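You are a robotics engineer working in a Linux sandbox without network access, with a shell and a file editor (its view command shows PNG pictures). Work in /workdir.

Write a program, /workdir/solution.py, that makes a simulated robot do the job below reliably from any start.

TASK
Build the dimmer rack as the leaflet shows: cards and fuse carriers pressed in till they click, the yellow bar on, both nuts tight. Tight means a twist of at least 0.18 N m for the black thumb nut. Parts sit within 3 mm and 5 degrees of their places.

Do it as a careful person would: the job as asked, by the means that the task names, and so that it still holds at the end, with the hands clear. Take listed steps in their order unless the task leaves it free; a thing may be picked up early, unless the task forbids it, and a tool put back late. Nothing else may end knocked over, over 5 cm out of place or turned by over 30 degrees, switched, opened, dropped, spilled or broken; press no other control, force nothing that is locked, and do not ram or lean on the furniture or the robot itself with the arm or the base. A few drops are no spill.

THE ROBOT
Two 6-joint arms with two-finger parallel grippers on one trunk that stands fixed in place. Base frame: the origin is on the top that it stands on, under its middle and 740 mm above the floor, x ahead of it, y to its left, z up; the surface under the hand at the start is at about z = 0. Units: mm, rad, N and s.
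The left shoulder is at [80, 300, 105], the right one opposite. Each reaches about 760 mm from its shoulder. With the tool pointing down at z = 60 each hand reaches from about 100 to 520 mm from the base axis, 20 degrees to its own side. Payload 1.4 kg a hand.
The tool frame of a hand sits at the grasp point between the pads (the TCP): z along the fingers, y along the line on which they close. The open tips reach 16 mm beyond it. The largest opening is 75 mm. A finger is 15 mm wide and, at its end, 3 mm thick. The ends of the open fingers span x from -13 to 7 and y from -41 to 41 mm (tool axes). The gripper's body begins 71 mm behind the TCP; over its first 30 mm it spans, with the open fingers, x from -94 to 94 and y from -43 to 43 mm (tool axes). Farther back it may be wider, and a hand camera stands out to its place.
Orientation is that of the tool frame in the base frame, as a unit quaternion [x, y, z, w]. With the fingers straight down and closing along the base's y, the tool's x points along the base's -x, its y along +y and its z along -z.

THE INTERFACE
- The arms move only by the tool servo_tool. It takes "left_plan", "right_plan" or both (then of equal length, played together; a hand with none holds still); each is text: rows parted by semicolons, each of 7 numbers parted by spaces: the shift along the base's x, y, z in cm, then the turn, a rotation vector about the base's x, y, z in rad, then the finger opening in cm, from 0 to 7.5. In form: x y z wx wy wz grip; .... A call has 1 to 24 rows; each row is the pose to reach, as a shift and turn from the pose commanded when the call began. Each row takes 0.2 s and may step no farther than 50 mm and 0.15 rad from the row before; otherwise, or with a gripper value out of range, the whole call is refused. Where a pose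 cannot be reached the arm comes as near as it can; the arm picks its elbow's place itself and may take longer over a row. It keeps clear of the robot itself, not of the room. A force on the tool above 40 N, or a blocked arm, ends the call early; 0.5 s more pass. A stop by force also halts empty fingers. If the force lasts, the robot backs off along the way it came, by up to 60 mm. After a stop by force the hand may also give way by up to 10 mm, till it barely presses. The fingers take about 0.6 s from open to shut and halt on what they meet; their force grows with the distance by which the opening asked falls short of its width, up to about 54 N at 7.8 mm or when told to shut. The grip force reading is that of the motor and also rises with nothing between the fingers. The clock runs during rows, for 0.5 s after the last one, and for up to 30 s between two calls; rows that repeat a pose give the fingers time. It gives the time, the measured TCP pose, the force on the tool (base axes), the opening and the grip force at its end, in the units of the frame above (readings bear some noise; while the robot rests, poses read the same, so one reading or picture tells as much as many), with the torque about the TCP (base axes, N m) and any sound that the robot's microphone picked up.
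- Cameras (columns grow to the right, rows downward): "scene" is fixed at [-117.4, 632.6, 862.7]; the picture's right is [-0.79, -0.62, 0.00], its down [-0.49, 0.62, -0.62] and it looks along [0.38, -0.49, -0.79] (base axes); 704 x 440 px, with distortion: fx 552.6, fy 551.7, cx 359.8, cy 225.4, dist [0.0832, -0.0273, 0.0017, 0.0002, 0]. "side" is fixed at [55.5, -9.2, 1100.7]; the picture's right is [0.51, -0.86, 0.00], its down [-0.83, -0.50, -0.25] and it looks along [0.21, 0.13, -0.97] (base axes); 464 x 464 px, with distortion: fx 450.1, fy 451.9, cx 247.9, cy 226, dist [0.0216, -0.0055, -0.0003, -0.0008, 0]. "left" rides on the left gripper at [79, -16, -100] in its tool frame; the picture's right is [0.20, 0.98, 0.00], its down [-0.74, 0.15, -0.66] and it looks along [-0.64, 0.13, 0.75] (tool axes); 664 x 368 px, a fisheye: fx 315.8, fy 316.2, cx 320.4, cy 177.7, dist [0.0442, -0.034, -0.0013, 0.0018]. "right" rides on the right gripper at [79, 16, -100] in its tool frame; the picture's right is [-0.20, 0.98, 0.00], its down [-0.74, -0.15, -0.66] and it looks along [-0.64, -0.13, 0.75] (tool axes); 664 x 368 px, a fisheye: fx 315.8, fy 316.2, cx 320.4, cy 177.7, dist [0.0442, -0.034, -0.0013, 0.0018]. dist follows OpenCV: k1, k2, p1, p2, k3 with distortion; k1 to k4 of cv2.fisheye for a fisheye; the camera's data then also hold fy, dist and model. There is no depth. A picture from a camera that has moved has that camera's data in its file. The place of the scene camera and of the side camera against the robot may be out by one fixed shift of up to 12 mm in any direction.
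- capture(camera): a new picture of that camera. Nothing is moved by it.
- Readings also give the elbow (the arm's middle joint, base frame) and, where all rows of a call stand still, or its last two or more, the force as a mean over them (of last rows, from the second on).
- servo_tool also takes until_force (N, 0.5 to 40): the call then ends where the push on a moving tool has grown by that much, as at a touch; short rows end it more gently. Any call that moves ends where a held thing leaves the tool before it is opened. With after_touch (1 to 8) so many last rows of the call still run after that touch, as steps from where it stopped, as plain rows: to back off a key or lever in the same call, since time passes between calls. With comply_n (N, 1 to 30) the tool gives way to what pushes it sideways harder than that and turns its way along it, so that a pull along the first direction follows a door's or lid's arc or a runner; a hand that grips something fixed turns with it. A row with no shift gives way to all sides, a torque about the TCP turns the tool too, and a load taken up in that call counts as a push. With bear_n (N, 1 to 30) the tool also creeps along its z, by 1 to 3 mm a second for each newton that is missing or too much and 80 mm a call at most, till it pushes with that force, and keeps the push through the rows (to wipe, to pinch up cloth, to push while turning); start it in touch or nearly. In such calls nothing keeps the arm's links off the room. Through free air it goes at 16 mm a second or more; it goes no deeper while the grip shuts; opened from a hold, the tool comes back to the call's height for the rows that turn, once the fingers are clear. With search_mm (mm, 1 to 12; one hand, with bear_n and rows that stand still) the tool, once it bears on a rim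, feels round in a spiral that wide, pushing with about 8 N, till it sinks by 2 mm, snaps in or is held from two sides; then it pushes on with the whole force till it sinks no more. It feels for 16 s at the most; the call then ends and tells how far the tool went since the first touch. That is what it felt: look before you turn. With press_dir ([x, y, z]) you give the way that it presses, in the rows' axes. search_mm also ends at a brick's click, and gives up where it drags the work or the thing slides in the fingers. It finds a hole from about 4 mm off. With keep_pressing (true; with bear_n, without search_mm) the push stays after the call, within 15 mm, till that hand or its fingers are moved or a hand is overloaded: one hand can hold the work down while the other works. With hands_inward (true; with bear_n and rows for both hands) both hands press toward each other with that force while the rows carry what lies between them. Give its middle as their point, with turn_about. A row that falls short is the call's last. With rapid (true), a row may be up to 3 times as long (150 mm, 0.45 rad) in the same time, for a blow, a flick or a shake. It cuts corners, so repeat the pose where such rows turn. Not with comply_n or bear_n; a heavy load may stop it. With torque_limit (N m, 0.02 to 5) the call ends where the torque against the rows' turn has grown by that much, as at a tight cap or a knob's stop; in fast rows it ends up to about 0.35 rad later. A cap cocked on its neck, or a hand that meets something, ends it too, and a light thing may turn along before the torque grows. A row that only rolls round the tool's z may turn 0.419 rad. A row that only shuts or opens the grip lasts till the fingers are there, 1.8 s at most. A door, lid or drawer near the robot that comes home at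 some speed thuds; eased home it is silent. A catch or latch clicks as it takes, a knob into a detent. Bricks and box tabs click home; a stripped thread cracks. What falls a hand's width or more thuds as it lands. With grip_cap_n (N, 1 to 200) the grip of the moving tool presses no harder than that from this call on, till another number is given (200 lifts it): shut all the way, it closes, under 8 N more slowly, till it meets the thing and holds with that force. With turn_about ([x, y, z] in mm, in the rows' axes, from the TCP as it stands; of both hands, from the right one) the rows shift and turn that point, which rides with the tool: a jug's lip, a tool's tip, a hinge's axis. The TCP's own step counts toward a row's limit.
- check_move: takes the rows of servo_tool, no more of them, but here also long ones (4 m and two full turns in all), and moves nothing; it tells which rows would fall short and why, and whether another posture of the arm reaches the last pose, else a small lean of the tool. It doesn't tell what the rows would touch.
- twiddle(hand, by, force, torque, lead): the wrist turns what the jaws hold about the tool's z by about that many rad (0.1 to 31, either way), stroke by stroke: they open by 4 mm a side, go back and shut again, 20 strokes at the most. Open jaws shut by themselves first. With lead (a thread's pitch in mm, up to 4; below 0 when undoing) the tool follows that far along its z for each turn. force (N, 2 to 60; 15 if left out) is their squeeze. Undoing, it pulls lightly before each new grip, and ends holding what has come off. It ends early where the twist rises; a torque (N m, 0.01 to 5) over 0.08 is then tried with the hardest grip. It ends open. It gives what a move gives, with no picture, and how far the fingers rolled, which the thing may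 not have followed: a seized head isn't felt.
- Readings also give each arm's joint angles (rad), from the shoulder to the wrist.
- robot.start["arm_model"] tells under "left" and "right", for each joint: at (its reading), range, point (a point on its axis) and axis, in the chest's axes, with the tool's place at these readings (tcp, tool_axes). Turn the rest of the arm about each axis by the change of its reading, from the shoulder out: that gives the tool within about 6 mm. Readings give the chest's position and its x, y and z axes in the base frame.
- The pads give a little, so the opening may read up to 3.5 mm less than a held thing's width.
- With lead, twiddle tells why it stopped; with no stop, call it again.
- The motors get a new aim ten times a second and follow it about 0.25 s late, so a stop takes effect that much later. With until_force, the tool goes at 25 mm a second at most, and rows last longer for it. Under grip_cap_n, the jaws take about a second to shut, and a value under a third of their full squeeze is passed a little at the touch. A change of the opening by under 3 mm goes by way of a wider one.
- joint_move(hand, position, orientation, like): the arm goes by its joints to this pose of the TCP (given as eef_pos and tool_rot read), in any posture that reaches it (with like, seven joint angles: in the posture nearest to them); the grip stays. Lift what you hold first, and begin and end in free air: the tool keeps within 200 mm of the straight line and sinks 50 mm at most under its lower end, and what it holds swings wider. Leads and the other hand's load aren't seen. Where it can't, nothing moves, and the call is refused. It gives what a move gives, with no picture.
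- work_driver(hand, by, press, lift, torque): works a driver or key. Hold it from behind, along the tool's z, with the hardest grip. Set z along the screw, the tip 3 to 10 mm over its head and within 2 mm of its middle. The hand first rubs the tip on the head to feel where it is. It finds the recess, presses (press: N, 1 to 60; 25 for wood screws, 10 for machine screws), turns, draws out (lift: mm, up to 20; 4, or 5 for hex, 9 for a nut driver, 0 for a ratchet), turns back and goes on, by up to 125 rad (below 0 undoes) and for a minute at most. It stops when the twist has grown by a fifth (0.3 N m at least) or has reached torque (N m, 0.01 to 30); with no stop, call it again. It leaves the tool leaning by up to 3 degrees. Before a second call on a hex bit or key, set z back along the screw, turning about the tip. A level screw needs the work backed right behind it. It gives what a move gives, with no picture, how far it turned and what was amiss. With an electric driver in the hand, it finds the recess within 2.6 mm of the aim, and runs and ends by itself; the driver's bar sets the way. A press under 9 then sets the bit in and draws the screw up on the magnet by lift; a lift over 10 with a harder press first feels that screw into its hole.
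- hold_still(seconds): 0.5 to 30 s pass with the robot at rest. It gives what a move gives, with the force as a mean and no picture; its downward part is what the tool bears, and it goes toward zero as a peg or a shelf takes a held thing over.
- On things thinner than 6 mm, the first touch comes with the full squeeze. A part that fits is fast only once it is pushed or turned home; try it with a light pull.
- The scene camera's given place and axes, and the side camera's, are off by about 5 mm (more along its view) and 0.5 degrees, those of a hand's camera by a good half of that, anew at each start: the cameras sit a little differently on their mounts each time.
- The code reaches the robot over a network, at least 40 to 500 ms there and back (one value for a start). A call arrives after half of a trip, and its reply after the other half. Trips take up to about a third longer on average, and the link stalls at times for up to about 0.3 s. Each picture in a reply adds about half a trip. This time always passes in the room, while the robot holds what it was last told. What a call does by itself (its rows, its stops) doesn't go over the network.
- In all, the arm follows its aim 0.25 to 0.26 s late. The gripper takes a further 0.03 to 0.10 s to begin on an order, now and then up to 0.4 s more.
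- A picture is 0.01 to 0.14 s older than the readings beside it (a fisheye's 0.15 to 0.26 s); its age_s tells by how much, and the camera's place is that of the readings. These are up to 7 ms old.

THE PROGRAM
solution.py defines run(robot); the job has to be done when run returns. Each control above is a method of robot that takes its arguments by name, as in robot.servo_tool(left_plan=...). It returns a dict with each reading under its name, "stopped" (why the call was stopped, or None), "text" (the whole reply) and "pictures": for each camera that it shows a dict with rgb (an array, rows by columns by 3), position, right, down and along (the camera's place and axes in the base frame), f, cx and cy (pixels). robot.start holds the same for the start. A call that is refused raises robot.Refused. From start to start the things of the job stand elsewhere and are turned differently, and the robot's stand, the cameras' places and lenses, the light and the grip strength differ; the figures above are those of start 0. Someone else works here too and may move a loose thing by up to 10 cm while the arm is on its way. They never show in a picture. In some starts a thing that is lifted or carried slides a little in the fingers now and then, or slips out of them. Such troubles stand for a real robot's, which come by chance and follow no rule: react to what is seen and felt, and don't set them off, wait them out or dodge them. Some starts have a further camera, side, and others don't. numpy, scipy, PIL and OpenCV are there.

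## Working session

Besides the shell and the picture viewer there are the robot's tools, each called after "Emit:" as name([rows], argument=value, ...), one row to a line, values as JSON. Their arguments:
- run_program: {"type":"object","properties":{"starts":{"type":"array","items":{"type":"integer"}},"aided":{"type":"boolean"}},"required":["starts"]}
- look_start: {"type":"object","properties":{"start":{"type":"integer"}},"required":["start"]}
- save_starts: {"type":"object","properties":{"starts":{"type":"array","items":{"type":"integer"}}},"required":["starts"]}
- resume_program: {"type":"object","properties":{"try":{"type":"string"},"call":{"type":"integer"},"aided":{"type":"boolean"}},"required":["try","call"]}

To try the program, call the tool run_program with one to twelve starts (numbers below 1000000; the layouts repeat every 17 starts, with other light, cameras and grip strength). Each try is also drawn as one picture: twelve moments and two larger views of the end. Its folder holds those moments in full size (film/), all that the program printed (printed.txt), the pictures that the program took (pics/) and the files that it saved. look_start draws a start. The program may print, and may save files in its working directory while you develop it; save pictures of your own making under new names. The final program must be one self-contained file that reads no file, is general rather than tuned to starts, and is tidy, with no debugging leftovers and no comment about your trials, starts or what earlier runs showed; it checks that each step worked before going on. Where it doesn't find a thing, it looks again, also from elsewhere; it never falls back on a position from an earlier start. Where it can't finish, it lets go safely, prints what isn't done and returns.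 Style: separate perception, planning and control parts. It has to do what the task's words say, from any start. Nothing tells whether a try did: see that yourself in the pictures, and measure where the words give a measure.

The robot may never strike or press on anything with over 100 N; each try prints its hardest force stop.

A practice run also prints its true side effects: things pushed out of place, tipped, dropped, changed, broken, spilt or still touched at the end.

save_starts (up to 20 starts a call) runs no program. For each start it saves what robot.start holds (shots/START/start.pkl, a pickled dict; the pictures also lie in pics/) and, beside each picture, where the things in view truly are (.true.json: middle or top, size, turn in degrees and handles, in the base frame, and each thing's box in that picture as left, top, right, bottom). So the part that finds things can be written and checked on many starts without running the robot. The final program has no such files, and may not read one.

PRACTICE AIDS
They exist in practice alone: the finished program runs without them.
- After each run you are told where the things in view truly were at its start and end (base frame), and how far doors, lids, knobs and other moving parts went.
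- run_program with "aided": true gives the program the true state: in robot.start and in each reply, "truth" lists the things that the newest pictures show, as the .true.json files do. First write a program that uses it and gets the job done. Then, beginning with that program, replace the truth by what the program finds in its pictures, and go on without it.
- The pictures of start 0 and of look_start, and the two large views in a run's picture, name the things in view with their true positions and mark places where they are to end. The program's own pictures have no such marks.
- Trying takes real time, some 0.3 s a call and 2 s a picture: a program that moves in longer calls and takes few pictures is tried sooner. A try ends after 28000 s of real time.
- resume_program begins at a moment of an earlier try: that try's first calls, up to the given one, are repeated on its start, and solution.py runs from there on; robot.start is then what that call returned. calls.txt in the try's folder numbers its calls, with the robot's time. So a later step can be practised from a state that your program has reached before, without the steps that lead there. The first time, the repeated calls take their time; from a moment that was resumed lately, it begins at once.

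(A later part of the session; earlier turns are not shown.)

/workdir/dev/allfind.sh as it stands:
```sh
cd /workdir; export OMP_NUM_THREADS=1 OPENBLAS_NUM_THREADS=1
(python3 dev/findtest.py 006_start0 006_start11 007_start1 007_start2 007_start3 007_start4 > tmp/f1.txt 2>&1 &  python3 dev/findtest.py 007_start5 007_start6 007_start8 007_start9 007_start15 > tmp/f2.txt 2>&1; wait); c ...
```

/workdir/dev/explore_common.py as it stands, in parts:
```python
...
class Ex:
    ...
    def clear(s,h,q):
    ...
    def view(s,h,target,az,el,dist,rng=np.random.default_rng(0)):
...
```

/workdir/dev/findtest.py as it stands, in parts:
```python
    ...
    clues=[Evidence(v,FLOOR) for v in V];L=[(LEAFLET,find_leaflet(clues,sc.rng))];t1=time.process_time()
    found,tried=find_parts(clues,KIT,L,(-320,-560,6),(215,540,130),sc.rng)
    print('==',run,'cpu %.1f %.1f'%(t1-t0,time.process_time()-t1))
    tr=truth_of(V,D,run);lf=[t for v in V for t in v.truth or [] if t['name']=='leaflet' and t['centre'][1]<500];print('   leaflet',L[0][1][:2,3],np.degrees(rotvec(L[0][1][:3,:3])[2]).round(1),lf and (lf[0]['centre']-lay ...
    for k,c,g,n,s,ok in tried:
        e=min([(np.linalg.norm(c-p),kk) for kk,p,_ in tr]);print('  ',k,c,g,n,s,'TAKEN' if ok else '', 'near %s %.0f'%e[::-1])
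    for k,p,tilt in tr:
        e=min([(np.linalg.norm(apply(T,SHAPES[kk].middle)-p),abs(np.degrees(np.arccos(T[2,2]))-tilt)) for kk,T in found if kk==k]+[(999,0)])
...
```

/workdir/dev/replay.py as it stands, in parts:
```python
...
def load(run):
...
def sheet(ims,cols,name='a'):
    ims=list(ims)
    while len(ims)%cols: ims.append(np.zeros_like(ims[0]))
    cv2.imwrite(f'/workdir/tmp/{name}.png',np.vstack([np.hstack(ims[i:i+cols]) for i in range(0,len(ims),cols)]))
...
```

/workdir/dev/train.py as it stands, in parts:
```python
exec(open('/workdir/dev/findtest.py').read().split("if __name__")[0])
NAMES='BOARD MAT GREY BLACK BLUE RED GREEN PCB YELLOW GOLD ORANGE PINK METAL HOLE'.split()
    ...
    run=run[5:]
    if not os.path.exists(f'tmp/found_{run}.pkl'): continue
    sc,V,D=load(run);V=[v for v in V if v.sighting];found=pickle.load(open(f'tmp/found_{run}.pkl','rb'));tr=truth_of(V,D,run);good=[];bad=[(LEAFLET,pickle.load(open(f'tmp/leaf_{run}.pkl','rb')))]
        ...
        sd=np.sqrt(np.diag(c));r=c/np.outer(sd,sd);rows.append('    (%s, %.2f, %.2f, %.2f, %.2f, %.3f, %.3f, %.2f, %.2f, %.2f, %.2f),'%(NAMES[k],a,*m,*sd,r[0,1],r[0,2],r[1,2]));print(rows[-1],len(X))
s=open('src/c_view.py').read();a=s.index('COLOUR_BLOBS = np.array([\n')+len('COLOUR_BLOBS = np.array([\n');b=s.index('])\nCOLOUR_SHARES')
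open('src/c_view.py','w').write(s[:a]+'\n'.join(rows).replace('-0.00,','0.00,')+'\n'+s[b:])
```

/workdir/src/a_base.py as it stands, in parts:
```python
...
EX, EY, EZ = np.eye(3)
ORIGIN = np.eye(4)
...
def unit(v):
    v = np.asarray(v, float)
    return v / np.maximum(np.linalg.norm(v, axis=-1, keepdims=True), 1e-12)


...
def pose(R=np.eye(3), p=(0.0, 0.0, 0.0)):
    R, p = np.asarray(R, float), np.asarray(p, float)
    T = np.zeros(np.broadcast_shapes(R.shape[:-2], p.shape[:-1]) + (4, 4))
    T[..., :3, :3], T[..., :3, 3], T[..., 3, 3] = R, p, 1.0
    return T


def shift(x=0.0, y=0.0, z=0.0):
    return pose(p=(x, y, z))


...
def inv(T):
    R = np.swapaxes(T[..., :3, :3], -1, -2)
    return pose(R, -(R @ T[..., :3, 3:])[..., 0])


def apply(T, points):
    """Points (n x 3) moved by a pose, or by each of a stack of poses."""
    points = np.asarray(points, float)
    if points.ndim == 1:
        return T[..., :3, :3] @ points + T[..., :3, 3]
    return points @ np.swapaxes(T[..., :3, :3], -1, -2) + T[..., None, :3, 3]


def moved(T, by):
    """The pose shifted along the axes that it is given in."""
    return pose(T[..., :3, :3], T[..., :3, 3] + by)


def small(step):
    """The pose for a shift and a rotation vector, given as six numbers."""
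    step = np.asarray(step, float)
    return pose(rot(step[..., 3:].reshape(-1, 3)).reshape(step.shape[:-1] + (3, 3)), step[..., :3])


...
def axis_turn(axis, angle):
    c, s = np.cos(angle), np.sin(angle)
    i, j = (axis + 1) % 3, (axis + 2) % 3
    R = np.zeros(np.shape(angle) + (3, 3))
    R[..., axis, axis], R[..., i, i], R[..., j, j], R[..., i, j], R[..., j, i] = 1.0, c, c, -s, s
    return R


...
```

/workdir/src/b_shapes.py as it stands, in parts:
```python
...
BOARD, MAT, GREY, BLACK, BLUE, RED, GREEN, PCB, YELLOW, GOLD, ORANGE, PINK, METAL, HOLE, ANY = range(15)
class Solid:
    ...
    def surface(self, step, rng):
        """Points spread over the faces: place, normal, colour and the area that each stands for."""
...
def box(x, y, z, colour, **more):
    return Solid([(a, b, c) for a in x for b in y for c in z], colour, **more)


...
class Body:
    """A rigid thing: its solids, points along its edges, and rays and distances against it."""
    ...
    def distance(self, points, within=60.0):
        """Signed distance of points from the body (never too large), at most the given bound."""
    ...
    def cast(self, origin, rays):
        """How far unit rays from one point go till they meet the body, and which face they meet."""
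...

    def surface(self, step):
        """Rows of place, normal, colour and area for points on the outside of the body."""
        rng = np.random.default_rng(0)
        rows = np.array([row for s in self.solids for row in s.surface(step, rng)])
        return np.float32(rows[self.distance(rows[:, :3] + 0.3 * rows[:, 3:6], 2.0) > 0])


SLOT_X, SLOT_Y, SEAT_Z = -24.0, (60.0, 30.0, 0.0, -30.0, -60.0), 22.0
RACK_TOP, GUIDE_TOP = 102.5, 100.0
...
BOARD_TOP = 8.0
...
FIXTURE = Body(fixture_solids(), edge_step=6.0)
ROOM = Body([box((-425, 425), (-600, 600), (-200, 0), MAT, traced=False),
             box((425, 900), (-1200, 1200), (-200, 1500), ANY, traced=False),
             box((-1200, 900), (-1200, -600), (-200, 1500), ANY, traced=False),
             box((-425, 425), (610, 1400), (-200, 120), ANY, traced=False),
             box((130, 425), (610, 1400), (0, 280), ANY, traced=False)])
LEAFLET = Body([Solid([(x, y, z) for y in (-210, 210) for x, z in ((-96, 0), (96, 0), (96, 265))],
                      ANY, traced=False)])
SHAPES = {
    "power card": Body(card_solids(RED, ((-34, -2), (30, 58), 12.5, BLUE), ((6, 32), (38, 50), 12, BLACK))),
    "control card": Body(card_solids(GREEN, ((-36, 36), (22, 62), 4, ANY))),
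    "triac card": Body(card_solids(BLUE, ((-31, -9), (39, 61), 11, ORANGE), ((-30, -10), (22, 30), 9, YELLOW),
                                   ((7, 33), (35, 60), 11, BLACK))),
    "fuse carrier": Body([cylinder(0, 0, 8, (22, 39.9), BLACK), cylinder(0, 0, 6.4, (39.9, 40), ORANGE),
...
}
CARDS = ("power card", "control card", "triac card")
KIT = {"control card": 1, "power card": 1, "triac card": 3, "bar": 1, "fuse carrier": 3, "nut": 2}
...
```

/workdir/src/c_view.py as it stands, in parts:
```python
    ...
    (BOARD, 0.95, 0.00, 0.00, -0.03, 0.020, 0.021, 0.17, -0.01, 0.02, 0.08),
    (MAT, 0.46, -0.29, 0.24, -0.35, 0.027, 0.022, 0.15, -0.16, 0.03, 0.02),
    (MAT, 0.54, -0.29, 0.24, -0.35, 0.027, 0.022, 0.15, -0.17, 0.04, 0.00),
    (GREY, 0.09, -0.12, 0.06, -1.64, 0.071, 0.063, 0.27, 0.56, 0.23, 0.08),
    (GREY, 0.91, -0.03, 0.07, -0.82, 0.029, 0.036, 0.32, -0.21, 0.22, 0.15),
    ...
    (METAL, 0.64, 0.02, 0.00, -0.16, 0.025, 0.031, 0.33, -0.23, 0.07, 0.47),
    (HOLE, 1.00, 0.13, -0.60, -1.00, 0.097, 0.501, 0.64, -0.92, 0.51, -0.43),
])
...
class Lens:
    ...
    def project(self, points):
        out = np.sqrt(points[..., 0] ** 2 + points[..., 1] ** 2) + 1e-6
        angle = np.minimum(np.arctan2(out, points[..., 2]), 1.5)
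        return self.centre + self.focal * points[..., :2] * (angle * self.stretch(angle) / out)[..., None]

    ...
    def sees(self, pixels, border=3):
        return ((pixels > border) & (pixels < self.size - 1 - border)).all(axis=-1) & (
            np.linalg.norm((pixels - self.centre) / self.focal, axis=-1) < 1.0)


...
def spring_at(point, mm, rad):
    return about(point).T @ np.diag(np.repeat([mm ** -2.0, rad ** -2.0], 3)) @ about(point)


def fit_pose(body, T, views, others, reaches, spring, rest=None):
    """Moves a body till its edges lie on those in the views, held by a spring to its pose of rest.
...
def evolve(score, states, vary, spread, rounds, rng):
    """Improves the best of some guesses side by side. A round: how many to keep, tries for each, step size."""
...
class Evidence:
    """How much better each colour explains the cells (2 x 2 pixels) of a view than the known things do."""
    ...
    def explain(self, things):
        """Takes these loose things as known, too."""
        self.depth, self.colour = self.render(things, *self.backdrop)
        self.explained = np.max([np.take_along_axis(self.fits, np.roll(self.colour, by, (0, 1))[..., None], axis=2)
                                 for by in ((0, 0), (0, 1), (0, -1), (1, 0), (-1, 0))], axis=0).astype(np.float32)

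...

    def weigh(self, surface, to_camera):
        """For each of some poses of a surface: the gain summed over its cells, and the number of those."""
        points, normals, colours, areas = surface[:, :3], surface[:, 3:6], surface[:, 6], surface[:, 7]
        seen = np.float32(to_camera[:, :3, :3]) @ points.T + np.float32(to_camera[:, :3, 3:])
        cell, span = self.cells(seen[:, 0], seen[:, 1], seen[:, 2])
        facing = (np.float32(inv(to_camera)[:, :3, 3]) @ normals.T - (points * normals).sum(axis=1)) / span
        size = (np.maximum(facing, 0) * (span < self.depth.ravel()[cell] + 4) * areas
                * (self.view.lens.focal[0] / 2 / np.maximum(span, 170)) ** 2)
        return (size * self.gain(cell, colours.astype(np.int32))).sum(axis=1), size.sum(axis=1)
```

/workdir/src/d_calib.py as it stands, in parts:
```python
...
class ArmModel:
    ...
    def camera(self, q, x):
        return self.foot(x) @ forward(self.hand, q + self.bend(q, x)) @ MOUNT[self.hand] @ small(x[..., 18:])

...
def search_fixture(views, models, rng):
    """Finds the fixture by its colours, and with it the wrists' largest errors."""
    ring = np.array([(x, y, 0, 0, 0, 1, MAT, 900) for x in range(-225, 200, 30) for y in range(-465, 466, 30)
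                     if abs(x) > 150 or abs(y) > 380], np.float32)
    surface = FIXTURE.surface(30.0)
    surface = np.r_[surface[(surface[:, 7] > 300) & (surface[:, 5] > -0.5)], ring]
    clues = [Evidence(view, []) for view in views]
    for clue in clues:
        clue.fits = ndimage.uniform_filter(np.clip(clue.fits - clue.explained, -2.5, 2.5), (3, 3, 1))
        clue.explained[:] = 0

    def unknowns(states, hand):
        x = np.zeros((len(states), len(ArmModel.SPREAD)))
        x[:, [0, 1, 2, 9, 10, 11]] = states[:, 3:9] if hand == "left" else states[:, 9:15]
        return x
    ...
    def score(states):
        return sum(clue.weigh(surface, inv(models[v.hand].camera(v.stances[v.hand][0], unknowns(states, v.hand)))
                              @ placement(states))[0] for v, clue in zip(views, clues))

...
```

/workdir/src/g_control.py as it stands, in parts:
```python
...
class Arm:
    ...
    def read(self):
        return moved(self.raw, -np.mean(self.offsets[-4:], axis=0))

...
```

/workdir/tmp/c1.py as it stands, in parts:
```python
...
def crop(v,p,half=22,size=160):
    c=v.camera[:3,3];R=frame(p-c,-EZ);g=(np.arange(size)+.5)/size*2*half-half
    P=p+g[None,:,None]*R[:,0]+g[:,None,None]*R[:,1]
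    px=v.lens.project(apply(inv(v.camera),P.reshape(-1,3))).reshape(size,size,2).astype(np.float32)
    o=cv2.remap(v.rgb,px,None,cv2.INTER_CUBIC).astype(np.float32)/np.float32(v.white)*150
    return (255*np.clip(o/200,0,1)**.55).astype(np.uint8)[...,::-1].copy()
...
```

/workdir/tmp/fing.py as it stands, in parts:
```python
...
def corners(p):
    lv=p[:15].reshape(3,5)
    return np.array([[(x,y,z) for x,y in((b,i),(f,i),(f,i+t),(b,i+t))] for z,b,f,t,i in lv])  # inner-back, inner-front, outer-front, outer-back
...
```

```bash
cd /workdir; python3 - <<'E'
p='src/b_shapes.py';s=open(p).read()
old=s[s.index('    def surface(self, step):\n        """Rows of place'):s.index('SLOT_X, SLOT_Y')]
new='''
class Skin:
    """Points on the outside of a body, and the area that each shows when seen from each of many sides."""

    def __init__(self, body, step, keep=None):
        rng = np.random.default_rng(0)
        rows = np.array([row for solid in body.solids for row in solid.surface(step, rng)])
        rows = rows[body.distance(rows[:, :3] + 0.3 * rows[:, 3:6], 2.0) > 0]
        rows = np.float32(rows if keep is None else rows[keep(rows[:, :3], rows[:, 3:6], rows[:, 7])])
        self.points, self.normals, self.colours = rows[:, :3], rows[:, 3:6], rows[:, 6].astype(np.int32)
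        height, around = np.linspace(-0.995, 0.995, 200), np.arange(200) * 2.39996
        self.sides = np.c_[np.sqrt(1 - height ** 2)[:, None] * np.c_[np.cos(around), np.sin(around)], height]
        eyes = body.middle + 2000 * self.sides
        self.middle, self.areas = body.middle, rows[:, 7] * np.array(
            [body.cast(eye, unit(self.points + 0.3 * self.normals - eye))[0]
             > np.linalg.norm(self.points - eye, axis=1) - 2 for eye in eyes])


'''
s=s.replace(old,new)
open(p,'w').write(s)
p='src/c_view.py';s=open(p).read()
old=s[s.index('    def weigh(self'):]
new='''    def weigh(self, skin, to_camera):
        """For each of some poses of a body's skin: the gain summed over its cells, and the number of those."""
        seen = np.float32(to_camera[:, :3, :3]) @ skin.points.T + np.float32(to_camera[:, :3, 3:])
        cell, span = self.cells(seen[:, 0], seen[:, 1], seen[:, 2])
        eyes = np.float32(inv(to_camera)[:, :3, 3])
        facing = (eyes @ skin.normals.T - (skin.points * skin.normals).sum(axis=1)) / span
        size = (np.maximum(facing, 0) * skin.areas[((eyes - skin.middle) @ skin.sides.T).argmax(axis=1)]
                * (span < self.depth.ravel()[cell] + 4) * (self.view.lens.focal[0] / 2 / np.maximum(span, 170)) ** 2)
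        return (size * self.gain(cell, skin.colours)).sum(axis=1), size.sum(axis=1)
'''
s=s.replace(old,new)
s=s.replace("    (HOLE, 1.00, 0.13, -0.60, -1.00, 0.097, 0.501, 0.64, -0.92, 0.51, -0.43),","    (HOLE, 1.00, 0.05, -0.20, -1.80, 0.100, 0.350, 0.55, -0.70, 0.30, -0.30),")
open(p,'w').write(s)
p='src/d_calib.py';s=open(p).read()
old=s[s.index('    ring = np.array'):s.index('    clues = [Evidence(view, [])')]
new='''    on_mat = Body(FIXTURE.solids + [box((-240, 200), (-480, 480), (-1, 0), MAT, traced=False)], edge_step=500.0)
    skin = Skin(on_mat, 30.0, lambda points, normals, areas: (areas > 300) & (normals[:, 2] > -0.5))
'''
s=s.replace(old,new).replace('clue.weigh(surface,','clue.weigh(skin,')
open(p,'w').write(s)
E
cat > src/d_find.py <<'E'


# =====================================================================================
# Perception, part 3: finding the loose parts in several views at once
# =====================================================================================

# The colour that gives each kind away, and where on the part it lies.
MARKS = {"control card": (GREEN, (6, 0, 84)), "power card": (RED, (6, 0, 84)), "triac card": (BLUE, (6, 0, 84)),
         "bar": (YELLOW, (0, 0, 7)), "fuse carrier": (BLACK, (0, 0, 31)), "nut": (BLACK, (0, 0, 9))}
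SKINS = {kind: [Skin(body, step * (1.0 if body.radius > 30 else 0.4)) for step in (14.0, 6.0)]
         for kind, body in SHAPES.items()}
FLOOR = [(FIXTURE, ORIGIN), (ROOM, ORIGIN)]


def distance_from(things, points, within):
    return np.min([body.distance(apply(inv(T), points), within) for body, T in things], axis=0)


def above_floor(points):
    on_board = (abs(points[..., 0]) < 148) & (abs(points[..., 1]) < 378)
    return points[..., 2] - BOARD_TOP * on_board


def find_leaflet(clues, rng):
    """The pose of the leaflet on its stand behind the board, by its white page against the mat."""
    page = Skin(LEAFLET, 16.0, lambda points, normals, areas: (normals[:, 0] < -0.5) & (points[:, 2] < 90))
    page.colours[:] = BOARD

    def placement(states):
        return pose(axis_turn(2, states[:, 2]), np.c_[states[:, :2], np.zeros(len(states))])

    def score(states):
        return sum(clue.weigh(page, inv(clue.view.camera) @ placement(states))[0] for clue in clues)

    guesses = np.array([(x, y, 0.0) for x in range(250, 331, 20) for y in range(-200, 201, 25)])
    rounds = [(3, 20, 1.0), (1, 40, 0.7), (1, 40, 0.5), (1, 40, 0.3)]
    return placement(evolve(score, guesses, np.add, np.array([10, 15, 0.05]), rounds, rng)[0])[0]


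def shown_best(clues, point, count):
    """The views that have a point nearest and in plain sight."""
    around = point + np.r_[np.eye(3), -np.eye(3)[:2], [(0, 0, 0)]] * 12.0
    marks = []
    for clue in clues:
        cell, span = clue.cells(*apply(inv(clue.view.camera), around).T)
        marks.append(((span < clue.depth.ravel()[cell] + 4) / np.maximum(span, 200) ** 2).sum())
    return [clues[k] for k in np.argsort(marks)[::-1][:count] if marks[k] > 0]


def support(kind, poses, clues, fine=1):
    """How much better the views are explained with such a part at each of the poses, and over how many cells."""
    weighed = [clue.weigh(SKINS[kind][fine], inv(clue.view.camera) @ poses) for clue in clues]
    return np.sum(weighed, axis=0) if clues else np.zeros((2, len(poses)))


def seeds(clues, colour, low, high, count):
    """The places within a box at which most views show a colour that nothing known explains."""
    step = 6.0 if colour == BLACK else 8.0
    grid = np.float32(np.stack(np.meshgrid(*map(np.arange, low, high, [step] * 3), indexing="ij"), axis=-1))
    points, total, weights = grid.reshape(-1, 3), 0.0, 1.0
    for clue in clues:
        to_camera = np.float32(inv(clue.view.camera))
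        cell, span = clue.cells(*(to_camera[:3, :3] @ points.T + to_camera[:3, 3:]))
        weight = (span < clue.depth.ravel()[cell] + 4) * np.minimum(350 / span, 1) ** 2
        total, weights = total + weight * np.maximum(clue.gain(cell, colour), -1.5), weights + weight
    total = ndimage.uniform_filter((total / weights).reshape(grid.shape[:3]), 2)
    peaks = np.flatnonzero((total == ndimage.maximum_filter(total, 5)) & (total > 0.25))
    return points[peaks[np.argsort(-total.ravel()[peaks])[:count]]] - step / 2


def starts_at(kind, seed, rng):
    """All ways in which a part might lie with its mark at a place."""
    mark = np.array(MARKS[kind][1], float)
    if kind == "bar":
        turns = axis_turn(2, np.arange(60) * math.pi / 60)[:, None] @ axis_turn(1, np.arange(2) * math.pi / 2)
        return (pose(turns.reshape(-1, 1, 3, 3), seed)
                @ pose(p=np.outer(np.arange(-100, 101, 25), EY) - mark)).reshape(-1, 4, 4)
    turns = Rotation.random(1500 if kind in CARDS else 150, rng).as_matrix()
    poses = pose(np.r_[turns, axis_turn(2, np.arange(12) * math.pi / 6)], seed) @ shift(*-mark)
    return poses[np.argsort(abs(above_floor(apply(poses, SHAPES[kind].corners)).min(axis=1) - 2))[:700]]


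def unlike(kind, poses, count):
    """The first few poses that differ clearly from all before them."""
    axes = poses[:, :3, 2:3] if kind in ROUND else poses[:, :3, :3]
    kept = []
    for k in range(len(poses)):
        if len(kept) < count and all((axes[k] * axes[j]).sum(axis=0).min() < 0.93 for j in kept):
            kept.append(k)
    return poses[kept]


def search_poses(kind, starts, clues, rng, resting=True):
    """A few unlike poses, near those given, that explain the views well."""
    body, mark = SHAPES[kind], np.array(MARKS[kind][1], float)
    probes, size = body.corners[ConvexHull(body.corners).vertices], np.ptp(body.corners, axis=0)

    def score(poses, fine=0):
        height = above_floor(apply(poses, probes)).min(axis=1) * resting
        gain, cells = support(kind, poses, clues, fine)
        return gain - cells * (0.1 * np.maximum(-height - 1.5, 0) + 0.05 * np.clip(height - 1.5, 0, 3))

    def vary(poses, steps):
        pivot = mark + rng.uniform(0, 1.3) * (body.middle - mark)
        return poses @ shift(*pivot) @ small(steps) @ shift(*-pivot)

    spread = np.r_[2.5 + 0.04 * size, np.minimum(20 / np.maximum(np.roll(size, 1), np.roll(size, 2)), 0.3)]
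    poses = unlike(kind, evolve(score, starts, vary, spread, [(40, 10, 1.0)], rng)[0], 14)
    poses = evolve(score, poses, vary, spread, [(14, 16, 0.9), (10, 20, 0.7), (7, 24, 0.6), (7, 24, 0.4)], rng)[0]
    return evolve(lambda poses: score(poses, 1), unlike(kind, poses, 3), vary, spread,
                  [(3, 16, 0.4), (3, 16, 0.3), (3, 16, 0.2), (2, 20, 0.15)], rng)[0]


class Guess:
    """A part as some views suggest it: fitted to their edges, and rated by these and by their colours."""

    def __init__(self, kind, T, clues, others, reaches=(6, 4, 2.5, 2)):
        self.kind, self.body, self.clues = kind, SHAPES[kind], clues
        self.T, self.share, self.information = fit_pose(
            self.body, T, [clue.view for clue in clues[:5]], FLOOR + others, reaches,
            spring_at(self.body.middle, 4.0, 0.15))
        self.weigh()

    def weigh(self):
        gain, self.cells = support(self.kind, self.T[None], self.clues)[:, 0]
        self.gain = gain / (self.cells + 10)
        self.merit = self.gain * self.share * self.cells ** 0.25

    @property
    def sound(self):
        return self.gain > 0.7 and self.share > 0.45


def find_parts(clues, wanted, known, low, high, rng):
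    """Finds as many parts of each kind as are wanted within a box, the plainest first."""
    found, wanted, others = [], dict(wanted), list(known)
    for clue in clues:
        clue.explain(known)
    for kinds in (CARDS + ("bar",), ("fuse carrier", "nut")):
        for _ in range(3):
            guesses = []
            for colour in sorted({MARKS[kind][0] for kind in kinds if wanted.get(kind)}):
                rivals = [kind for kind in kinds if MARKS[kind][0] == colour]
                top = np.minimum(high, (high[0], high[1], 70 if colour == BLACK else 130))
                count = sum(wanted.get(kind, 0) for kind in rivals) * len(rivals) + 2
                for seed in seeds(clues, colour, low, top, count):
                    near = shown_best(clues, seed, 7)
                    guesses += [Guess(kind, T, near, others) for kind in rivals
                                for T in search_poses(kind, starts_at(kind, seed, rng), near, rng)]
            DEBUG.append([(g.kind, apply(g.T, g.body.middle).round(), round(np.degrees(np.arccos(g.T[2, 2]))), round(g.gain, 2), round(g.share, 2), round(g.cells), round(g.merit, 1)) for g in guesses])
            while guesses:
                best = max(guesses, key=lambda guess: guess.merit * guess.sound)
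                guesses = [guess for guess in guesses if guess is not best and guess.sound]
                if best.sound and wanted.get(best.kind):
                    found.append(best)
                    wanted[best.kind] -= 1
                    others.append((best.body, best.T))
                    for clue in clues:
                        clue.explain(others)
                    for guess in guesses:
                        guess.weigh()
            if not any(wanted.get(kind) for kind in kinds):
                break
    return found
DEBUG = []
E
python3 - <<'E'
p='/workdir/src/b_shapes.py';s=open(p).read()
s=s.replace('CARDS = ("power card", "control card", "triac card")','CARDS, ROUND = ("power card", "control card", "triac card"), ("fuse carrier", "nut")')
open(p,'w').write(s)
p='/workdir/dev/findtest.py';s=open(p).read()
s=s.replace("found,tried=find_parts(","DEBUG.clear();G=find_parts(")
a=s.index("    for k,c,g,n,s,ok in tried:");b=s.index("    for k,p,tilt in tr:")
s=s[:a]+'''    found=[(g.kind,g.T) for g in G]
    for i,r in enumerate(DEBUG):
        for g in sorted(r,key=lambda g:-g[-1]):
            e=min([(np.linalg.norm(g[1]-p),kk,t) for kk,p,t in tr]);print('     r',i,*g,'near %.0f %s %d'%e)
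    for g in G:
        e=min([(np.linalg.norm(apply(g.T,g.body.middle)-p),kk,t) for kk,p,t in tr]);print('  TAKEN' if e[0]<4 else '  WRONG',g.kind,apply(g.T,g.body.middle).round(),'%.2f %.2f %d'%(g.gain,g.share,g.cells),'near %.1f %s %d'%e)
'''+s[b:]
open(p,'w').write(s)
E
sh dev/allfind.sh;  grep -E "==|MISS|WRONG|Error|line" tmp/f.txt
```

```text
== 006_start0 cpu 0.9 12.2
  WRONG fuse carrier [-45.  29.  28.] 1.52 0.55 272 near 145.2 nut 0
   MISS fuse carrier [-217. -152.   20.] 0 [88. 91.]
== 006_start11 cpu 1.0 13.3
  WRONG fuse carrier [-27.  62.  27.] 1.83 0.58 450 near 133.1 triac card 2
  WRONG fuse carrier [-45. -63.  24.] 1.87 0.53 299 near 102.4 fuse carrier 0
   MISS fuse carrier [-101. -436.   20.] 0 [280. 179.]
   MISS fuse carrier [ -90. -155.   28.] 0 [102.  83.]
== 007_start1 cpu 1.0 12.7
  WRONG nut [-105. -445.   12.] 2.01 0.82 585 near 4.4 nut 0
  WRONG fuse carrier [-27.  61.  27.] 1.49 0.61 206 near 113.7 power card 89
   MISS fuse carrier [-164. -385.   20.] 0 [78.  1.]
   MISS nut [-105. -445.    8.] 0 [  4. 179.]
== 007_start2 cpu 1.0 12.0
  WRONG nut [79. 90. 20.] 1.77 0.73 346 near 4.1 nut 0
   MISS nut [79. 90. 16.] 0 [  4. 171.]
   MISS nut [ -88. -154.   16.] 0 [  3. 179.]
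== 007_start3 cpu 0.9 12.2
  WRONG nut [  25. -340.   20.] 1.87 0.74 600 near 4.4 nut 0
  WRONG fuse carrier [-27.  59.  31.] 1.80 0.49 358 near 151.4 triac card 79
  WRONG fuse carrier [-45. -29.  28.] 1.44 0.60 348 near 120.3 nut 0
   MISS fuse carrier [-154. -411.   20.] 0 [184.   1.]
   MISS fuse carrier [ -42. -321.   28.] 0 [97.  1.]
   MISS nut [  25. -340.   16.] 0 [  4. 175.]
   MISS nut [ 66. -74.  16.] 0 [  4. 175.]
== 007_start4 cpu 0.9 11.2
  WRONG nut [-192.  -74.   14.] 1.83 0.75 741 near 5.6 nut 0
  WRONG fuse carrier [-45.  33.  26.] 1.43 0.57 288 near 182.2 nut 0
  WRONG fuse carrier [-44.  61.  30.] 1.61 0.52 216 near 201.6 nut 0
   MISS fuse carrier [ 98. -83.  28.] 0 [184.  86.]
   MISS fuse carrier [-180. -229.   20.] 0 [87. 94.]
   MISS nut [-192.  -74.    8.] 0 [  6. 171.]
== 007_start5 cpu 0.9 13.8
  WRONG nut [   1. -329.   20.] 1.98 0.75 700 near 4.0 nut 0
  WRONG fuse carrier [-45.  29.  28.] 1.65 0.53 267 near 136.9 fuse carrier 0
   MISS fuse carrier [-161.  -44.   20.] 0 [137.  97.]
   MISS fuse carrier [ -23. -148.   16.] 90 [2. 8.]
   MISS nut [   1. -329.   16.] 0 [  4. 178.]
== 007_start6 cpu 1.0 12.5
== 007_start8 cpu 1.0 12.5
  WRONG nut [-230. -160.   12.] 1.92 0.76 659 near 4.6 nut 0
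  WRONG fuse carrier [-44.  59.  29.] 1.74 0.52 268 near 168.6 power card 4
   MISS fuse carrier [-122. -251.   29.] 8 [107.  83.]
   MISS nut [-229. -160.    8.] 0 [  5. 176.]
== 007_start9 cpu 1.0 13.0
   MISS nut [  47. -325.   16.] 0 [  4. 177.]
   MISS nut [ 96. -54.  16.] 0 [  4. 178.]
== 007_start15 cpu 0.9 11.9
  WRONG nut [   9. -344.   20.] 1.98 0.73 520 near 4.3 nut 0
  WRONG fuse carrier [-27.  -2.  30.] 1.58 0.53 253 near 132.2 nut 0
  WRONG fuse carrier [-28.  62.  27.] 1.56 0.55 224 near 171.3 nut 0
  WRONG fuse carrier [  48. -271.   13.] 0.93 0.45 390 near 56.3 control card 69
   MISS fuse carrier [-145. -224.   28.] 0 [199.  95.]
   MISS fuse carrier [-201. -311.   20.] 0 [252.  95.]
   MISS fuse carrier [-197. -134.   20.] 0 [216. 103.]
   MISS nut [   9. -343.   16.] 0 [  4. 180.]
```

```bash
cd /workdir; sed -n '/== 007_start3/,/== 007_start4/p' tmp/f.txt | head -120;  grep TAKEN tmp/f.txt | awk '{print $2,$(NF-7),$(NF-6),$(NF-5),$(NF-4),$(NF-3),$(NF-2)}' | sort | awk '{printf "%s | ", $0} NR%4==0{print ""}'
```

```text
== 007_start3 cpu 0.9 12.2
   leaflet [281.65  82.9 ] -3.1 (array([281.,  85., 133.]), -93.0)
     r 0 power card [-177.  215.   24.] 62 2.13 0.9 7232 17.7 near 1 power card 63
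     r 0 control card [-212. -315.    9.] 81 2.35 0.84 5142 16.7 near 1 control card 81
     r 0 control card [-212. -315.    9.] 81 2.35 0.84 5137 16.7 near 1 control card 81
     r 0 triac card [-166.  117.   25.] 79 2.18 0.78 8415 16.2 near 1 triac card 79
     r 0 triac card [-166.  117.   25.] 79 2.18 0.77 8417 16.1 near 1 triac card 79
     r 0 triac card [ 37. 363.  29.] 89 2.26 0.87 3932 15.6 near 1 triac card 88
     r 0 triac card [  81. -164.   38.] 119 2.07 0.84 6342 15.4 near 1 triac card 119
     r 0 bar [-119.  252.   23.] 2 2.03 0.85 3357 13.1 near 1 bar 0
     r 0 bar [-119.  252.   23.] 3 2.04 0.85 3355 13.1 near 1 bar 0
     r 0 bar [-119.  252.   23.] 2 2.03 0.84 3351 13.0 near 1 bar 0
     r 0 bar [-119.  252.   23.] 3 2.04 0.83 3347 12.9 near 1 bar 0
     r 0 control card [-213. -314.    9.] 81 1.95 0.67 4754 10.9 near 1 control card 81
     r 0 bar [-119.  254.   23.] 0 1.82 0.74 2745 9.8 near 1 bar 0
     r 0 triac card [ 38. 363.  29.] 89 1.59 0.71 4025 9.1 near 1 triac card 88
     r 0 triac card [ 37. 363.  29.] 89 1.52 0.73 3645 8.6 near 1 triac card 88
     r 0 triac card [ 37. 366.  28.] 91 1.96 0.54 3432 8.0 near 4 triac card 88
     r 0 bar [-119.  253.   22.] 98 1.82 0.49 2571 6.4 near 1 bar 0
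     r 0 power card [-180.  119.   45.] 48 1.42 0.4 7748 5.3 near 24 triac card 79
     r 0 control card [-211. -302.   15.] 79 1.41 0.3 5058 3.6 near 14 control card 81
     r 0 power card [-183.  127.   42.] 57 1.39 0.26 8743 3.5 near 25 triac card 79
     r 0 control card [-166.  120.   29.] 119 1.29 0.26 8034 3.2 near 5 triac card 79
     r 0 power card [-183.  112.   53.] 36 1.13 0.29 8002 3.1 near 33 triac card 79
     r 0 control card [-160.  114.   23.] 82 1.31 0.23 7927 2.9 near 8 triac card 79
     r 0 triac card [-176.  164.   24.] 72 0.97 0.23 8697 2.1 near 48 triac card 79
     r 0 triac card [  73. -168.   30.] 113 1.01 0.18 5817 1.6 near 12 triac card 119
     r 0 triac card [-186.  191.   29.] 64 0.75 0.22 8447 1.6 near 25 power card 63
     r 0 power card [-159.  174.  -20.] 67 0.0 0.0 0 0.0 near 62 power card 63
     r 0 power card [-72. 175. -18.] 89 0.0 0.0 0 0.0 near 100 bar 0
     r 1 nut [  25. -340.   20.] 175 1.87 0.74 601 6.8 near 4 nut 0
     r 1 nut [ 66. -74.  20.] 175 1.97 0.73 425 6.5 near 4 nut 0
     r 1 nut [  25. -340.   20.] 165 1.85 0.69 595 6.3 near 4 nut 0
     r 1 nut [ 66. -74.  20.] 172 1.86 0.73 421 6.2 near 4 nut 0
     r 1 fuse carrier [ -92. -238.   28.] 1 1.32 0.78 666 5.2 near 1 fuse carrier 0
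     r 1 fuse carrier [ -92. -238.   28.] 1 1.28 0.78 667 5.1 near 1 fuse carrier 0
     r 1 fuse carrier [-27.  59.  31.] 116 1.8 0.49 359 3.8 near 152 triac card 79
     r 1 fuse carrier [-45. -29.  28.] 89 1.44 0.6 348 3.7 near 120 nut 0
     r 1 nut [-49. -32.  31.] 114 1.5 0.6 281 3.7 near 123 nut 0
     r 1 fuse carrier [-27.  62.  28.] 94 1.76 0.45 359 3.4 near 150 triac card 79
     r 1 nut [  40. -173.   16.] 37 1.62 0.49 344 3.4 near 48 triac card 119
     r 1 nut [-29.  62.  24.] 107 1.68 0.48 290 3.3 near 149 triac card 79
     r 1 nut [  38. -173.   19.] 150 1.71 0.46 322 3.3 near 48 triac card 119
     r 1 nut [ 11. 334.  21.] 108 1.96 0.44 235 3.3 near 40 triac card 88
     r 1 nut [-22.  62.  23.] 56 1.38 0.53 311 3.1 near 155 triac card 79
     r 1 fuse carrier [-28.  -1.  32.] 116 1.33 0.53 389 3.1 near 120 nut 0
     r 1 fuse carrier [-38.  30.  29.] 114 1.5 0.46 377 3.1 near 148 nut 0
     r 1 nut [ 33. 317.  24.] 61 1.54 0.46 304 3.0 near 47 triac card 88
     r 1 nut [ 16. 329.  18.] 135 1.71 0.42 254 2.9 near 42 triac card 88
     r 1 fuse carrier [-35.  29.  29.] 96 1.43 0.45 407 2.9 near 145 nut 0
     r 1 fuse carrier [-27.  32.  24.] 74 1.2 0.52 441 2.9 near 141 nut 0
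     r 1 fuse carrier [  4. 336.  15.] 84 1.7 0.4 278 2.8 near 45 triac card 88
     r 1 fuse carrier [ 15. 328.  15.] 75 1.8 0.39 265 2.8 near 44 triac card 88
     r 1 fuse carrier [-25.  33.  23.] 83 1.24 0.5 444 2.8 near 141 nut 0
     r 1 nut [-39.  33.  22.] 90 1.16 0.55 350 2.8 near 150 nut 0
     r 1 fuse carrier [-50. -30.  25.] 61 1.25 0.49 361 2.7 near 124 nut 0
     r 1 nut [-205.  173.   12.] 158 1.46 0.45 287 2.7 near 51 power card 63
     r 1 fuse carrier [  29. -169.   15.] 83 1.57 0.37 377 2.6 near 57 triac card 119
     r 1 fuse carrier [  7. 326.  16.] 87 1.59 0.41 238 2.6 near 50 triac card 88
     r 1 nut [ 28. 326.  17.] 44 1.83 0.34 274 2.6 near 40 triac card 88
     r 1 fuse carrier [-24.   2.  22.] 78 1.25 0.45 419 2.5 near 118 nut 0
     r 1 fuse carrier [ 57. -71.  26.] 114 1.7 0.33 302 2.4 near 14 nut 0
     r 1 nut [-39.   2.  21.] 95 1.25 0.45 310 2.4 near 130 nut 0
     r 1 nut [-19.  28.  23.] 81 1.05 0.51 380 2.3 near 133 nut 0
     r 1 nut [-20.  32.  26.] 102 1.08 0.48 378 2.3 near 137 nut 0
     r 1 nut [-42.  28.  25.] 72 1.13 0.46 364 2.3 near 149 nut 0
     r 1 fuse carrier [  29. -171.   16.] 85 1.46 0.35 379 2.2 near 57 triac card 119
     r 1 nut [-51. -36.  28.] 170 0.98 0.54 305 2.2 near 124 nut 0
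     r 1 fuse carrier [ 66. -85.  17.] 81 1.35 0.32 364 1.9 near 11 nut 0
     r 1 nut [-204.  167.   14.] 37 1.2 0.37 384 1.9 near 55 power card 63
     r 1 fuse carrier [  33. -336.   16.] 62 1.32 0.29 516 1.8 near 9 nut 0
     r 1 nut [-39.  -0.  26.] 62 0.85 0.48 359 1.8 near 129 nut 0
     r 1 fuse carrier [-213.  174.    9.] 83 1.05 0.39 341 1.8 near 56 power card 63
     r 1 fuse carrier [  8. 337.  10.] 80 1.43 0.3 253 1.7 near 44 triac card 88
     r 1 fuse carrier [  28. -350.   18.] 75 1.23 0.28 513 1.6 near 11 nut 0
     r 1 fuse carrier [-213.  170.    7.] 116 0.56 0.41 309 1.0 near 59 power card 63
     r 1 nut [ -91. -238.   32.] 62 0.2 0.33 514 0.3 near 4 fuse carrier 0
     r 1 nut [ -94. -239.   40.] 93 0.12 0.32 615 0.2 near 12 fuse carrier 0
  TAKEN power card [-177.  215.   24.] 2.13 0.90 7232 near 0.6 power card 63
  TAKEN control card [-212. -315.    9.] 2.35 0.84 5141 near 0.7 control card 81
  TAKEN triac card [-166.  117.   25.] 2.27 0.78 8021 near 0.7 triac card 79
  TAKEN triac card [ 37. 363.  29.] 2.26 0.87 3932 near 0.7 triac card 88
  TAKEN triac card [  81. -164.   38.] 2.07 0.84 6342 near 1.1 triac card 119
  TAKEN bar [-119.  252.   23.] 2.33 0.85 2959 near 0.9 bar 0
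  WRONG nut [  25. -340.   20.] 1.87 0.74 600 near 4.4 nut 0
  TAKEN nut [ 66. -74.  20.] 1.97 0.73 424 near 3.5 nut 0
  TAKEN fuse carrier [ -92. -238.   28.] 1.32 0.78 665 near 0.7 fuse carrier 0
  WRONG fuse carrier [-27.  59.  31.] 1.80 0.49 358 near 151.4 triac card 79
  WRONG fuse carrier [-45. -29.  28.] 1.44 0.60 348 near 120.3 nut 0
   MISS fuse carrier [-154. -411.   20.] 0 [184.   1.]
   MISS fuse carrier [ -42. -321.   28.] 0 [97.  1.]
   MISS nut [  25. -340.   16.] 0 [  4. 175.]
   MISS nut [ 66. -74.  16.] 0 [  4. 175.]
== 007_start4 cpu 0.9 11.2
bar 23.] 2.30 0.86 2380 near 0.8 | bar 23.] 2.31 0.79 3536 near 0.5 | bar 23.] 2.32 0.93 3229 near 0.9 | bar 23.] 2.33 0.85 2959 near 0.9 | 
bar 23.] 2.33 0.94 3359 near 0.9 | bar 23.] 2.34 0.92 3616 near 0.4 | bar 23.] 2.34 0.94 2845 near 0.5 | bar 23.] 2.36 0.94 3404 near 0.2 | 
bar 23.] 2.37 0.91 4854 near 0.4 | bar 24.] 2.25 0.85 3348 near 1.1 | bar 24.] 2.32 0.69 3093 near 1.1 | control 2.15 0.83 3724 near 1.0 control | 
control 2.21 0.84 4588 near 1.2 control | control 2.32 0.81 6176 near 0.6 control | control 2.35 0.84 5141 near 0.7 control | control 2.36 0.74 6994 near 0.8 control | 
control 2.37 0.90 9486 near 0.3 control | control 2.40 0.84 5437 near 0.7 control | control 2.41 0.84 8659 near 0.7 control | control 2.42 0.82 7427 near 1.1 control | 
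control 2.44 0.89 8509 near 0.6 control | control 2.44 0.91 6215 near 0.4 control | fuse 1.16 0.85 489 near 1.1 fuse | fuse 1.28 0.79 696 near 0.6 fuse | 
fuse 1.32 0.78 665 near 0.7 fuse | fuse 1.33 0.80 589 near 0.4 fuse | fuse 1.35 0.83 692 near 1.3 fuse | fuse 1.38 0.77 593 near 1.0 fuse | 
fuse 1.38 0.77 595 near 0.8 fuse | fuse 1.43 0.79 556 near 1.0 fuse | fuse 1.45 0.81 710 near 0.8 fuse | fuse 1.47 0.79 630 near 1.1 fuse | 
fuse 1.47 0.82 575 near 0.9 fuse | fuse 1.50 0.81 524 near 0.8 fuse | fuse 1.51 0.79 741 near 0.7 fuse | fuse 1.66 0.82 459 near 0.6 fuse | 
fuse 1.77 0.72 742 near 1.4 fuse | fuse 1.87 0.78 380 near 2.6 fuse | fuse 1.91 0.83 418 near 1.2 fuse | fuse 1.96 0.48 526 near 1.6 fuse | 
fuse 1.96 0.82 480 near 0.8 fuse | fuse 2.02 0.79 488 near 0.6 fuse | nut 11.] 1.70 0.86 728 near 0.6 | nut 11.] 1.82 0.89 421 near 0.6 | 
nut 15.] 1.75 0.93 429 near 1.4 | nut 15.] 1.89 0.93 387 near 0.9 | nut 15.] 1.98 0.90 553 near 0.8 | nut 15.] 2.01 0.94 588 near 1.4 | 
nut 15.] 2.14 0.94 731 near 0.9 | nut 15.] 2.18 0.93 576 near 0.9 | nut 16.] 2.13 0.94 846 near 0.3 | nut 19.] 2.15 0.82 604 near 3.2 | 
nut 20.] 1.94 0.78 289 near 3.7 | nut 20.] 1.97 0.73 424 near 3.5 | nut 20.] 1.97 0.77 313 near 3.9 | nut 8.] 1.80 0.93 643 near 0.6 | 
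nut 8.] 2.12 0.93 587 near 0.6 | power 1.86 0.80 8960 near 0.8 power | power 1.98 0.82 6617 near 0.7 power | power 2.00 0.68 3195 near 1.0 power | 
power 2.13 0.90 7232 near 0.6 power | power 2.21 0.87 3431 near 0.8 power | power 2.30 0.89 4531 near 0.3 power | power 2.32 0.90 4916 near 0.8 power | 
power 2.33 0.85 1947 near 0.9 power | power 2.34 0.85 6533 near 1.2 power | power 2.35 0.82 6140 near 1.8 power | power 2.35 0.86 8938 near 0.5 power | 
triac 1.82 0.78 5394 near 0.7 triac | triac 1.92 0.77 4692 near 1.1 triac | triac 1.93 0.85 4797 near 0.4 triac | triac 2.01 0.77 5778 near 0.3 triac | 
triac 2.07 0.84 6342 near 1.1 triac | triac 2.07 0.85 5731 near 0.4 triac | triac 2.13 0.84 3754 near 1.1 triac | triac 2.15 0.75 2945 near 0.1 triac | 
triac 2.15 0.84 3859 near 1.7 triac | triac 2.15 0.85 4170 near 0.8 triac | triac 2.22 0.75 4278 near 0.4 triac | triac 2.25 0.77 4991 near 1.1 triac | 
triac 2.26 0.74 4187 near 0.5 triac | triac 2.26 0.87 3932 near 0.7 triac | triac 2.27 0.78 8021 near 0.7 triac | triac 2.28 0.81 8117 near 0.5 triac | 
triac 2.29 0.82 5304 near 0.5 triac | triac 2.29 0.87 5907 near 0.5 triac | triac 2.29 0.91 5636 near 1.1 triac | triac 2.32 0.81 6094 near 1.1 triac | 
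triac 2.32 0.86 8709 near 0.9 triac | triac 2.32 0.88 4764 near 0.6 triac | triac 2.32 0.89 4405 near 1.5 triac | triac 2.32 0.91 6200 near 0.6 triac | 
triac 2.33 0.86 6337 near 0.7 triac | triac 2.33 0.87 4479 near 1.7 triac | triac 2.33 0.88 8721 near 1.4 triac | triac 2.34 0.80 5855 near 0.6 triac | 
triac 2.37 0.83 9754 near 0.8 triac | triac 2.37 0.86 7705 near 0.4 triac | triac 2.37 0.91 9813 near 1.0 triac | triac 2.38 0.86 6108 near 0.7 triac | 
triac 2.39 0.89 8276 near 0.7 triac | 
```

```bash
cd /workdir; python3 - <<'E'
p='src/d_find.py';s=open(p).read()
s=s.replace('''    total = ndimage.uniform_filter((total / weights).reshape(grid.shape[:3]), 2)
''','''    in_rack = (abs(points[:, 0] - SLOT_X) < 56) & (abs(points[:, 1]) < 120) & (points[:, 2] < GUIDE_TOP - 10)
    total = ndimage.uniform_filter((total / weights * ~in_rack).reshape(grid.shape[:3]), 2)
''')
s=s.replace('''class Guess:''','''def guesses_at(kind, seed, clues, others, rng):
    poses = search_poses(kind, starts_at(kind, seed, rng), clues, rng)
    if kind in ROUND:
        upright = shift(*apply(poses[0], MARKS[kind][1]) * (1, 1, 0))
        poses = np.r_[poses, [moved(upright, -above_floor(upright[:3, 3]) * EZ)]]
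    return [Guess(kind, T, clues, others) for T in poses]


class Guess:''')
s=s.replace('''                for seed in seeds(clues, colour, low, top, count):
                    near = shown_best(clues, seed, 7)
                    guesses += [Guess(kind, T, near, others) for kind in rivals
                                for T in search_poses(kind, starts_at(kind, seed, rng), near, rng)]
''','''                for seed in seeds(clues, colour, low, top, tried if colour == BLACK else [])[:count]:
                    tried.append(seed)
                    guesses += [guess for kind in rivals
                                for guess in guesses_at(kind, seed, shown_best(clues, seed, 7), others, rng)]
''')
s=s.replace("def seeds(clues, colour, low, high, count):","def seeds(clues, colour, low, high, tried):")
s=s.replace('''    return points[peaks[np.argsort(-total.ravel()[peaks])[:count]]] - step / 2
''','''    return [point for point in points[peaks[np.argsort(-total.ravel()[peaks])]] - step / 2
            if all(np.linalg.norm(point - old) > 10 for old in tried)]
''')
s=s.replace('''        for _ in range(3):
            guesses = []''','''        tried = []
        for _ in range(3):
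            guesses = []''')
s=s.replace("count = sum(wanted.get(kind, 0) for kind in rivals) * len(rivals) + 2","count = sum(wanted.get(kind, 0) for kind in rivals) + 2")
s=s.replace("return self.gain > 0.7 and self.share > 0.45","return self.gain > 0.7 and self.share > (0.63 if self.kind in ROUND else 0.55)")
open(p,'w').write(s)
p='src/c_view.py';s=open(p).read()
s=s.replace("    (MAT, 0.46, -0.29, 0.24, -0.35, 0.027, 0.022, 0.15, -0.16, 0.03, 0.02),\n    (MAT, 0.54, -0.29, 0.24, -0.35, 0.027, 0.022, 0.15, -0.17, 0.04, 0.00),\n",
"    (BOARD, 0.03, -0.04, -0.02, -0.80, 0.050, 0.045, 0.35, 0.00, 0.00, 0.00),\n    (MAT, 0.96, -0.29, 0.24, -0.35, 0.027, 0.022, 0.15, -0.16, 0.03, 0.02),\n    (MAT, 0.04, -0.30, 0.21, -1.00, 0.050, 0.045, 0.35, 0.00, 0.00, 0.00),\n")
open(p,'w').write(s)
E
sh dev/allfind.sh;  grep -E "==|MISS|WRONG|Error|line" tmp/f.txt
```

```text
== 006_start0 cpu 1.0 13.6
   MISS fuse carrier [-217. -152.   20.] 0 [88. 92.]
== 006_start11 cpu 0.9 12.3
== 007_start1 cpu 0.9 13.3
== 007_start2 cpu 0.9 11.5
== 007_start3 cpu 0.9 14.6
   MISS fuse carrier [-154. -411.   20.] 0 [143.   0.]
== 007_start4 cpu 0.9 12.3
== 007_start5 cpu 1.0 15.5
   MISS fuse carrier [-161.  -44.   20.] 0 [349.   1.]
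   MISS fuse carrier [ -23. -148.   16.] 90 [291.  89.]
== 007_start6 cpu 0.9 10.8
== 007_start8 cpu 0.9 14.3
== 007_start9 cpu 0.9 10.6
== 007_start15 cpu 0.9 15.4
```

```bash
cd /workdir; sed -n '/== 007_start5/,/== 007_start6/p' tmp/f.txt | grep -E "r [1-9]" | awk '$(NF-2)<25 || $(NF-1)<25' | grep -v "nut 0"| head -30; cat > tmp/c2.py <<'E'
exec(open('/workdir/tmp/c1.py').read().split("out={")[0])
ims=[]
for run,p in(('006_start0',(-217,-152,31)),('007_start3',(-154,-411,31)),('007_start5',(-161,-44,31)),('007_start5',(-23,-148,16))):
    sc,V,D=load(run);p=np.array(p,float);row=[];found=pickle.load(open(f'tmp/found_{run}.pkl','rb'))
    for v in V:
        d=p-v.camera[:3,3];n=np.linalg.norm(d)
        if v.lens.sees(v.lens.project(apply(inv(v.camera),p)),5) and cast(FLOOR+v.robot_parts,v.camera[:3,3],(d/n)[None])[0][0]>n:
            c=Evidence(v,FLOOR);cell,span=c.cells(*apply(inv(v.camera),p[None]).T)
            im=crop(v,p,30);cv2.putText(im,'%d g%.1f'%(n,c.gain(cell,BLACK)[0]),(2,12),0,.4,(0,255,255));row.append((n,im))
    row=[i for _,i in sorted(row,key=lambda a:a[0])][:10];ims+=row+[np.zeros_like(row[0])]*(10-len(row))
sheet(ims,10)
E
python3 tmp/c2.py
```

```text
     r 0 bar [-120.  252.   24.] 0 2.25 0.87 3350 15.0 near 1 bar 0
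     r 0 bar [-120.  253.   23.] 0 2.22 0.84 2449 13.1 near 1 bar 0
     r 0 bar [-120.  253.   23.] 1 2.21 0.82 2611 13.0 near 1 bar 0
     r 0 bar [-120.  252.   24.] 109 2.26 0.57 3177 9.6 near 1 bar 0
     r 0 bar [-120.  245.   28.] 67 2.13 0.61 2451 9.1 near 9 bar 0
     r 0 bar [-120.  263.   25.] 67 2.19 0.57 2250 8.5 near 11 bar 0
  TAKEN bar [-120.  252.   24.] 2.25 0.87 3349 near 1.1 bar 0
```

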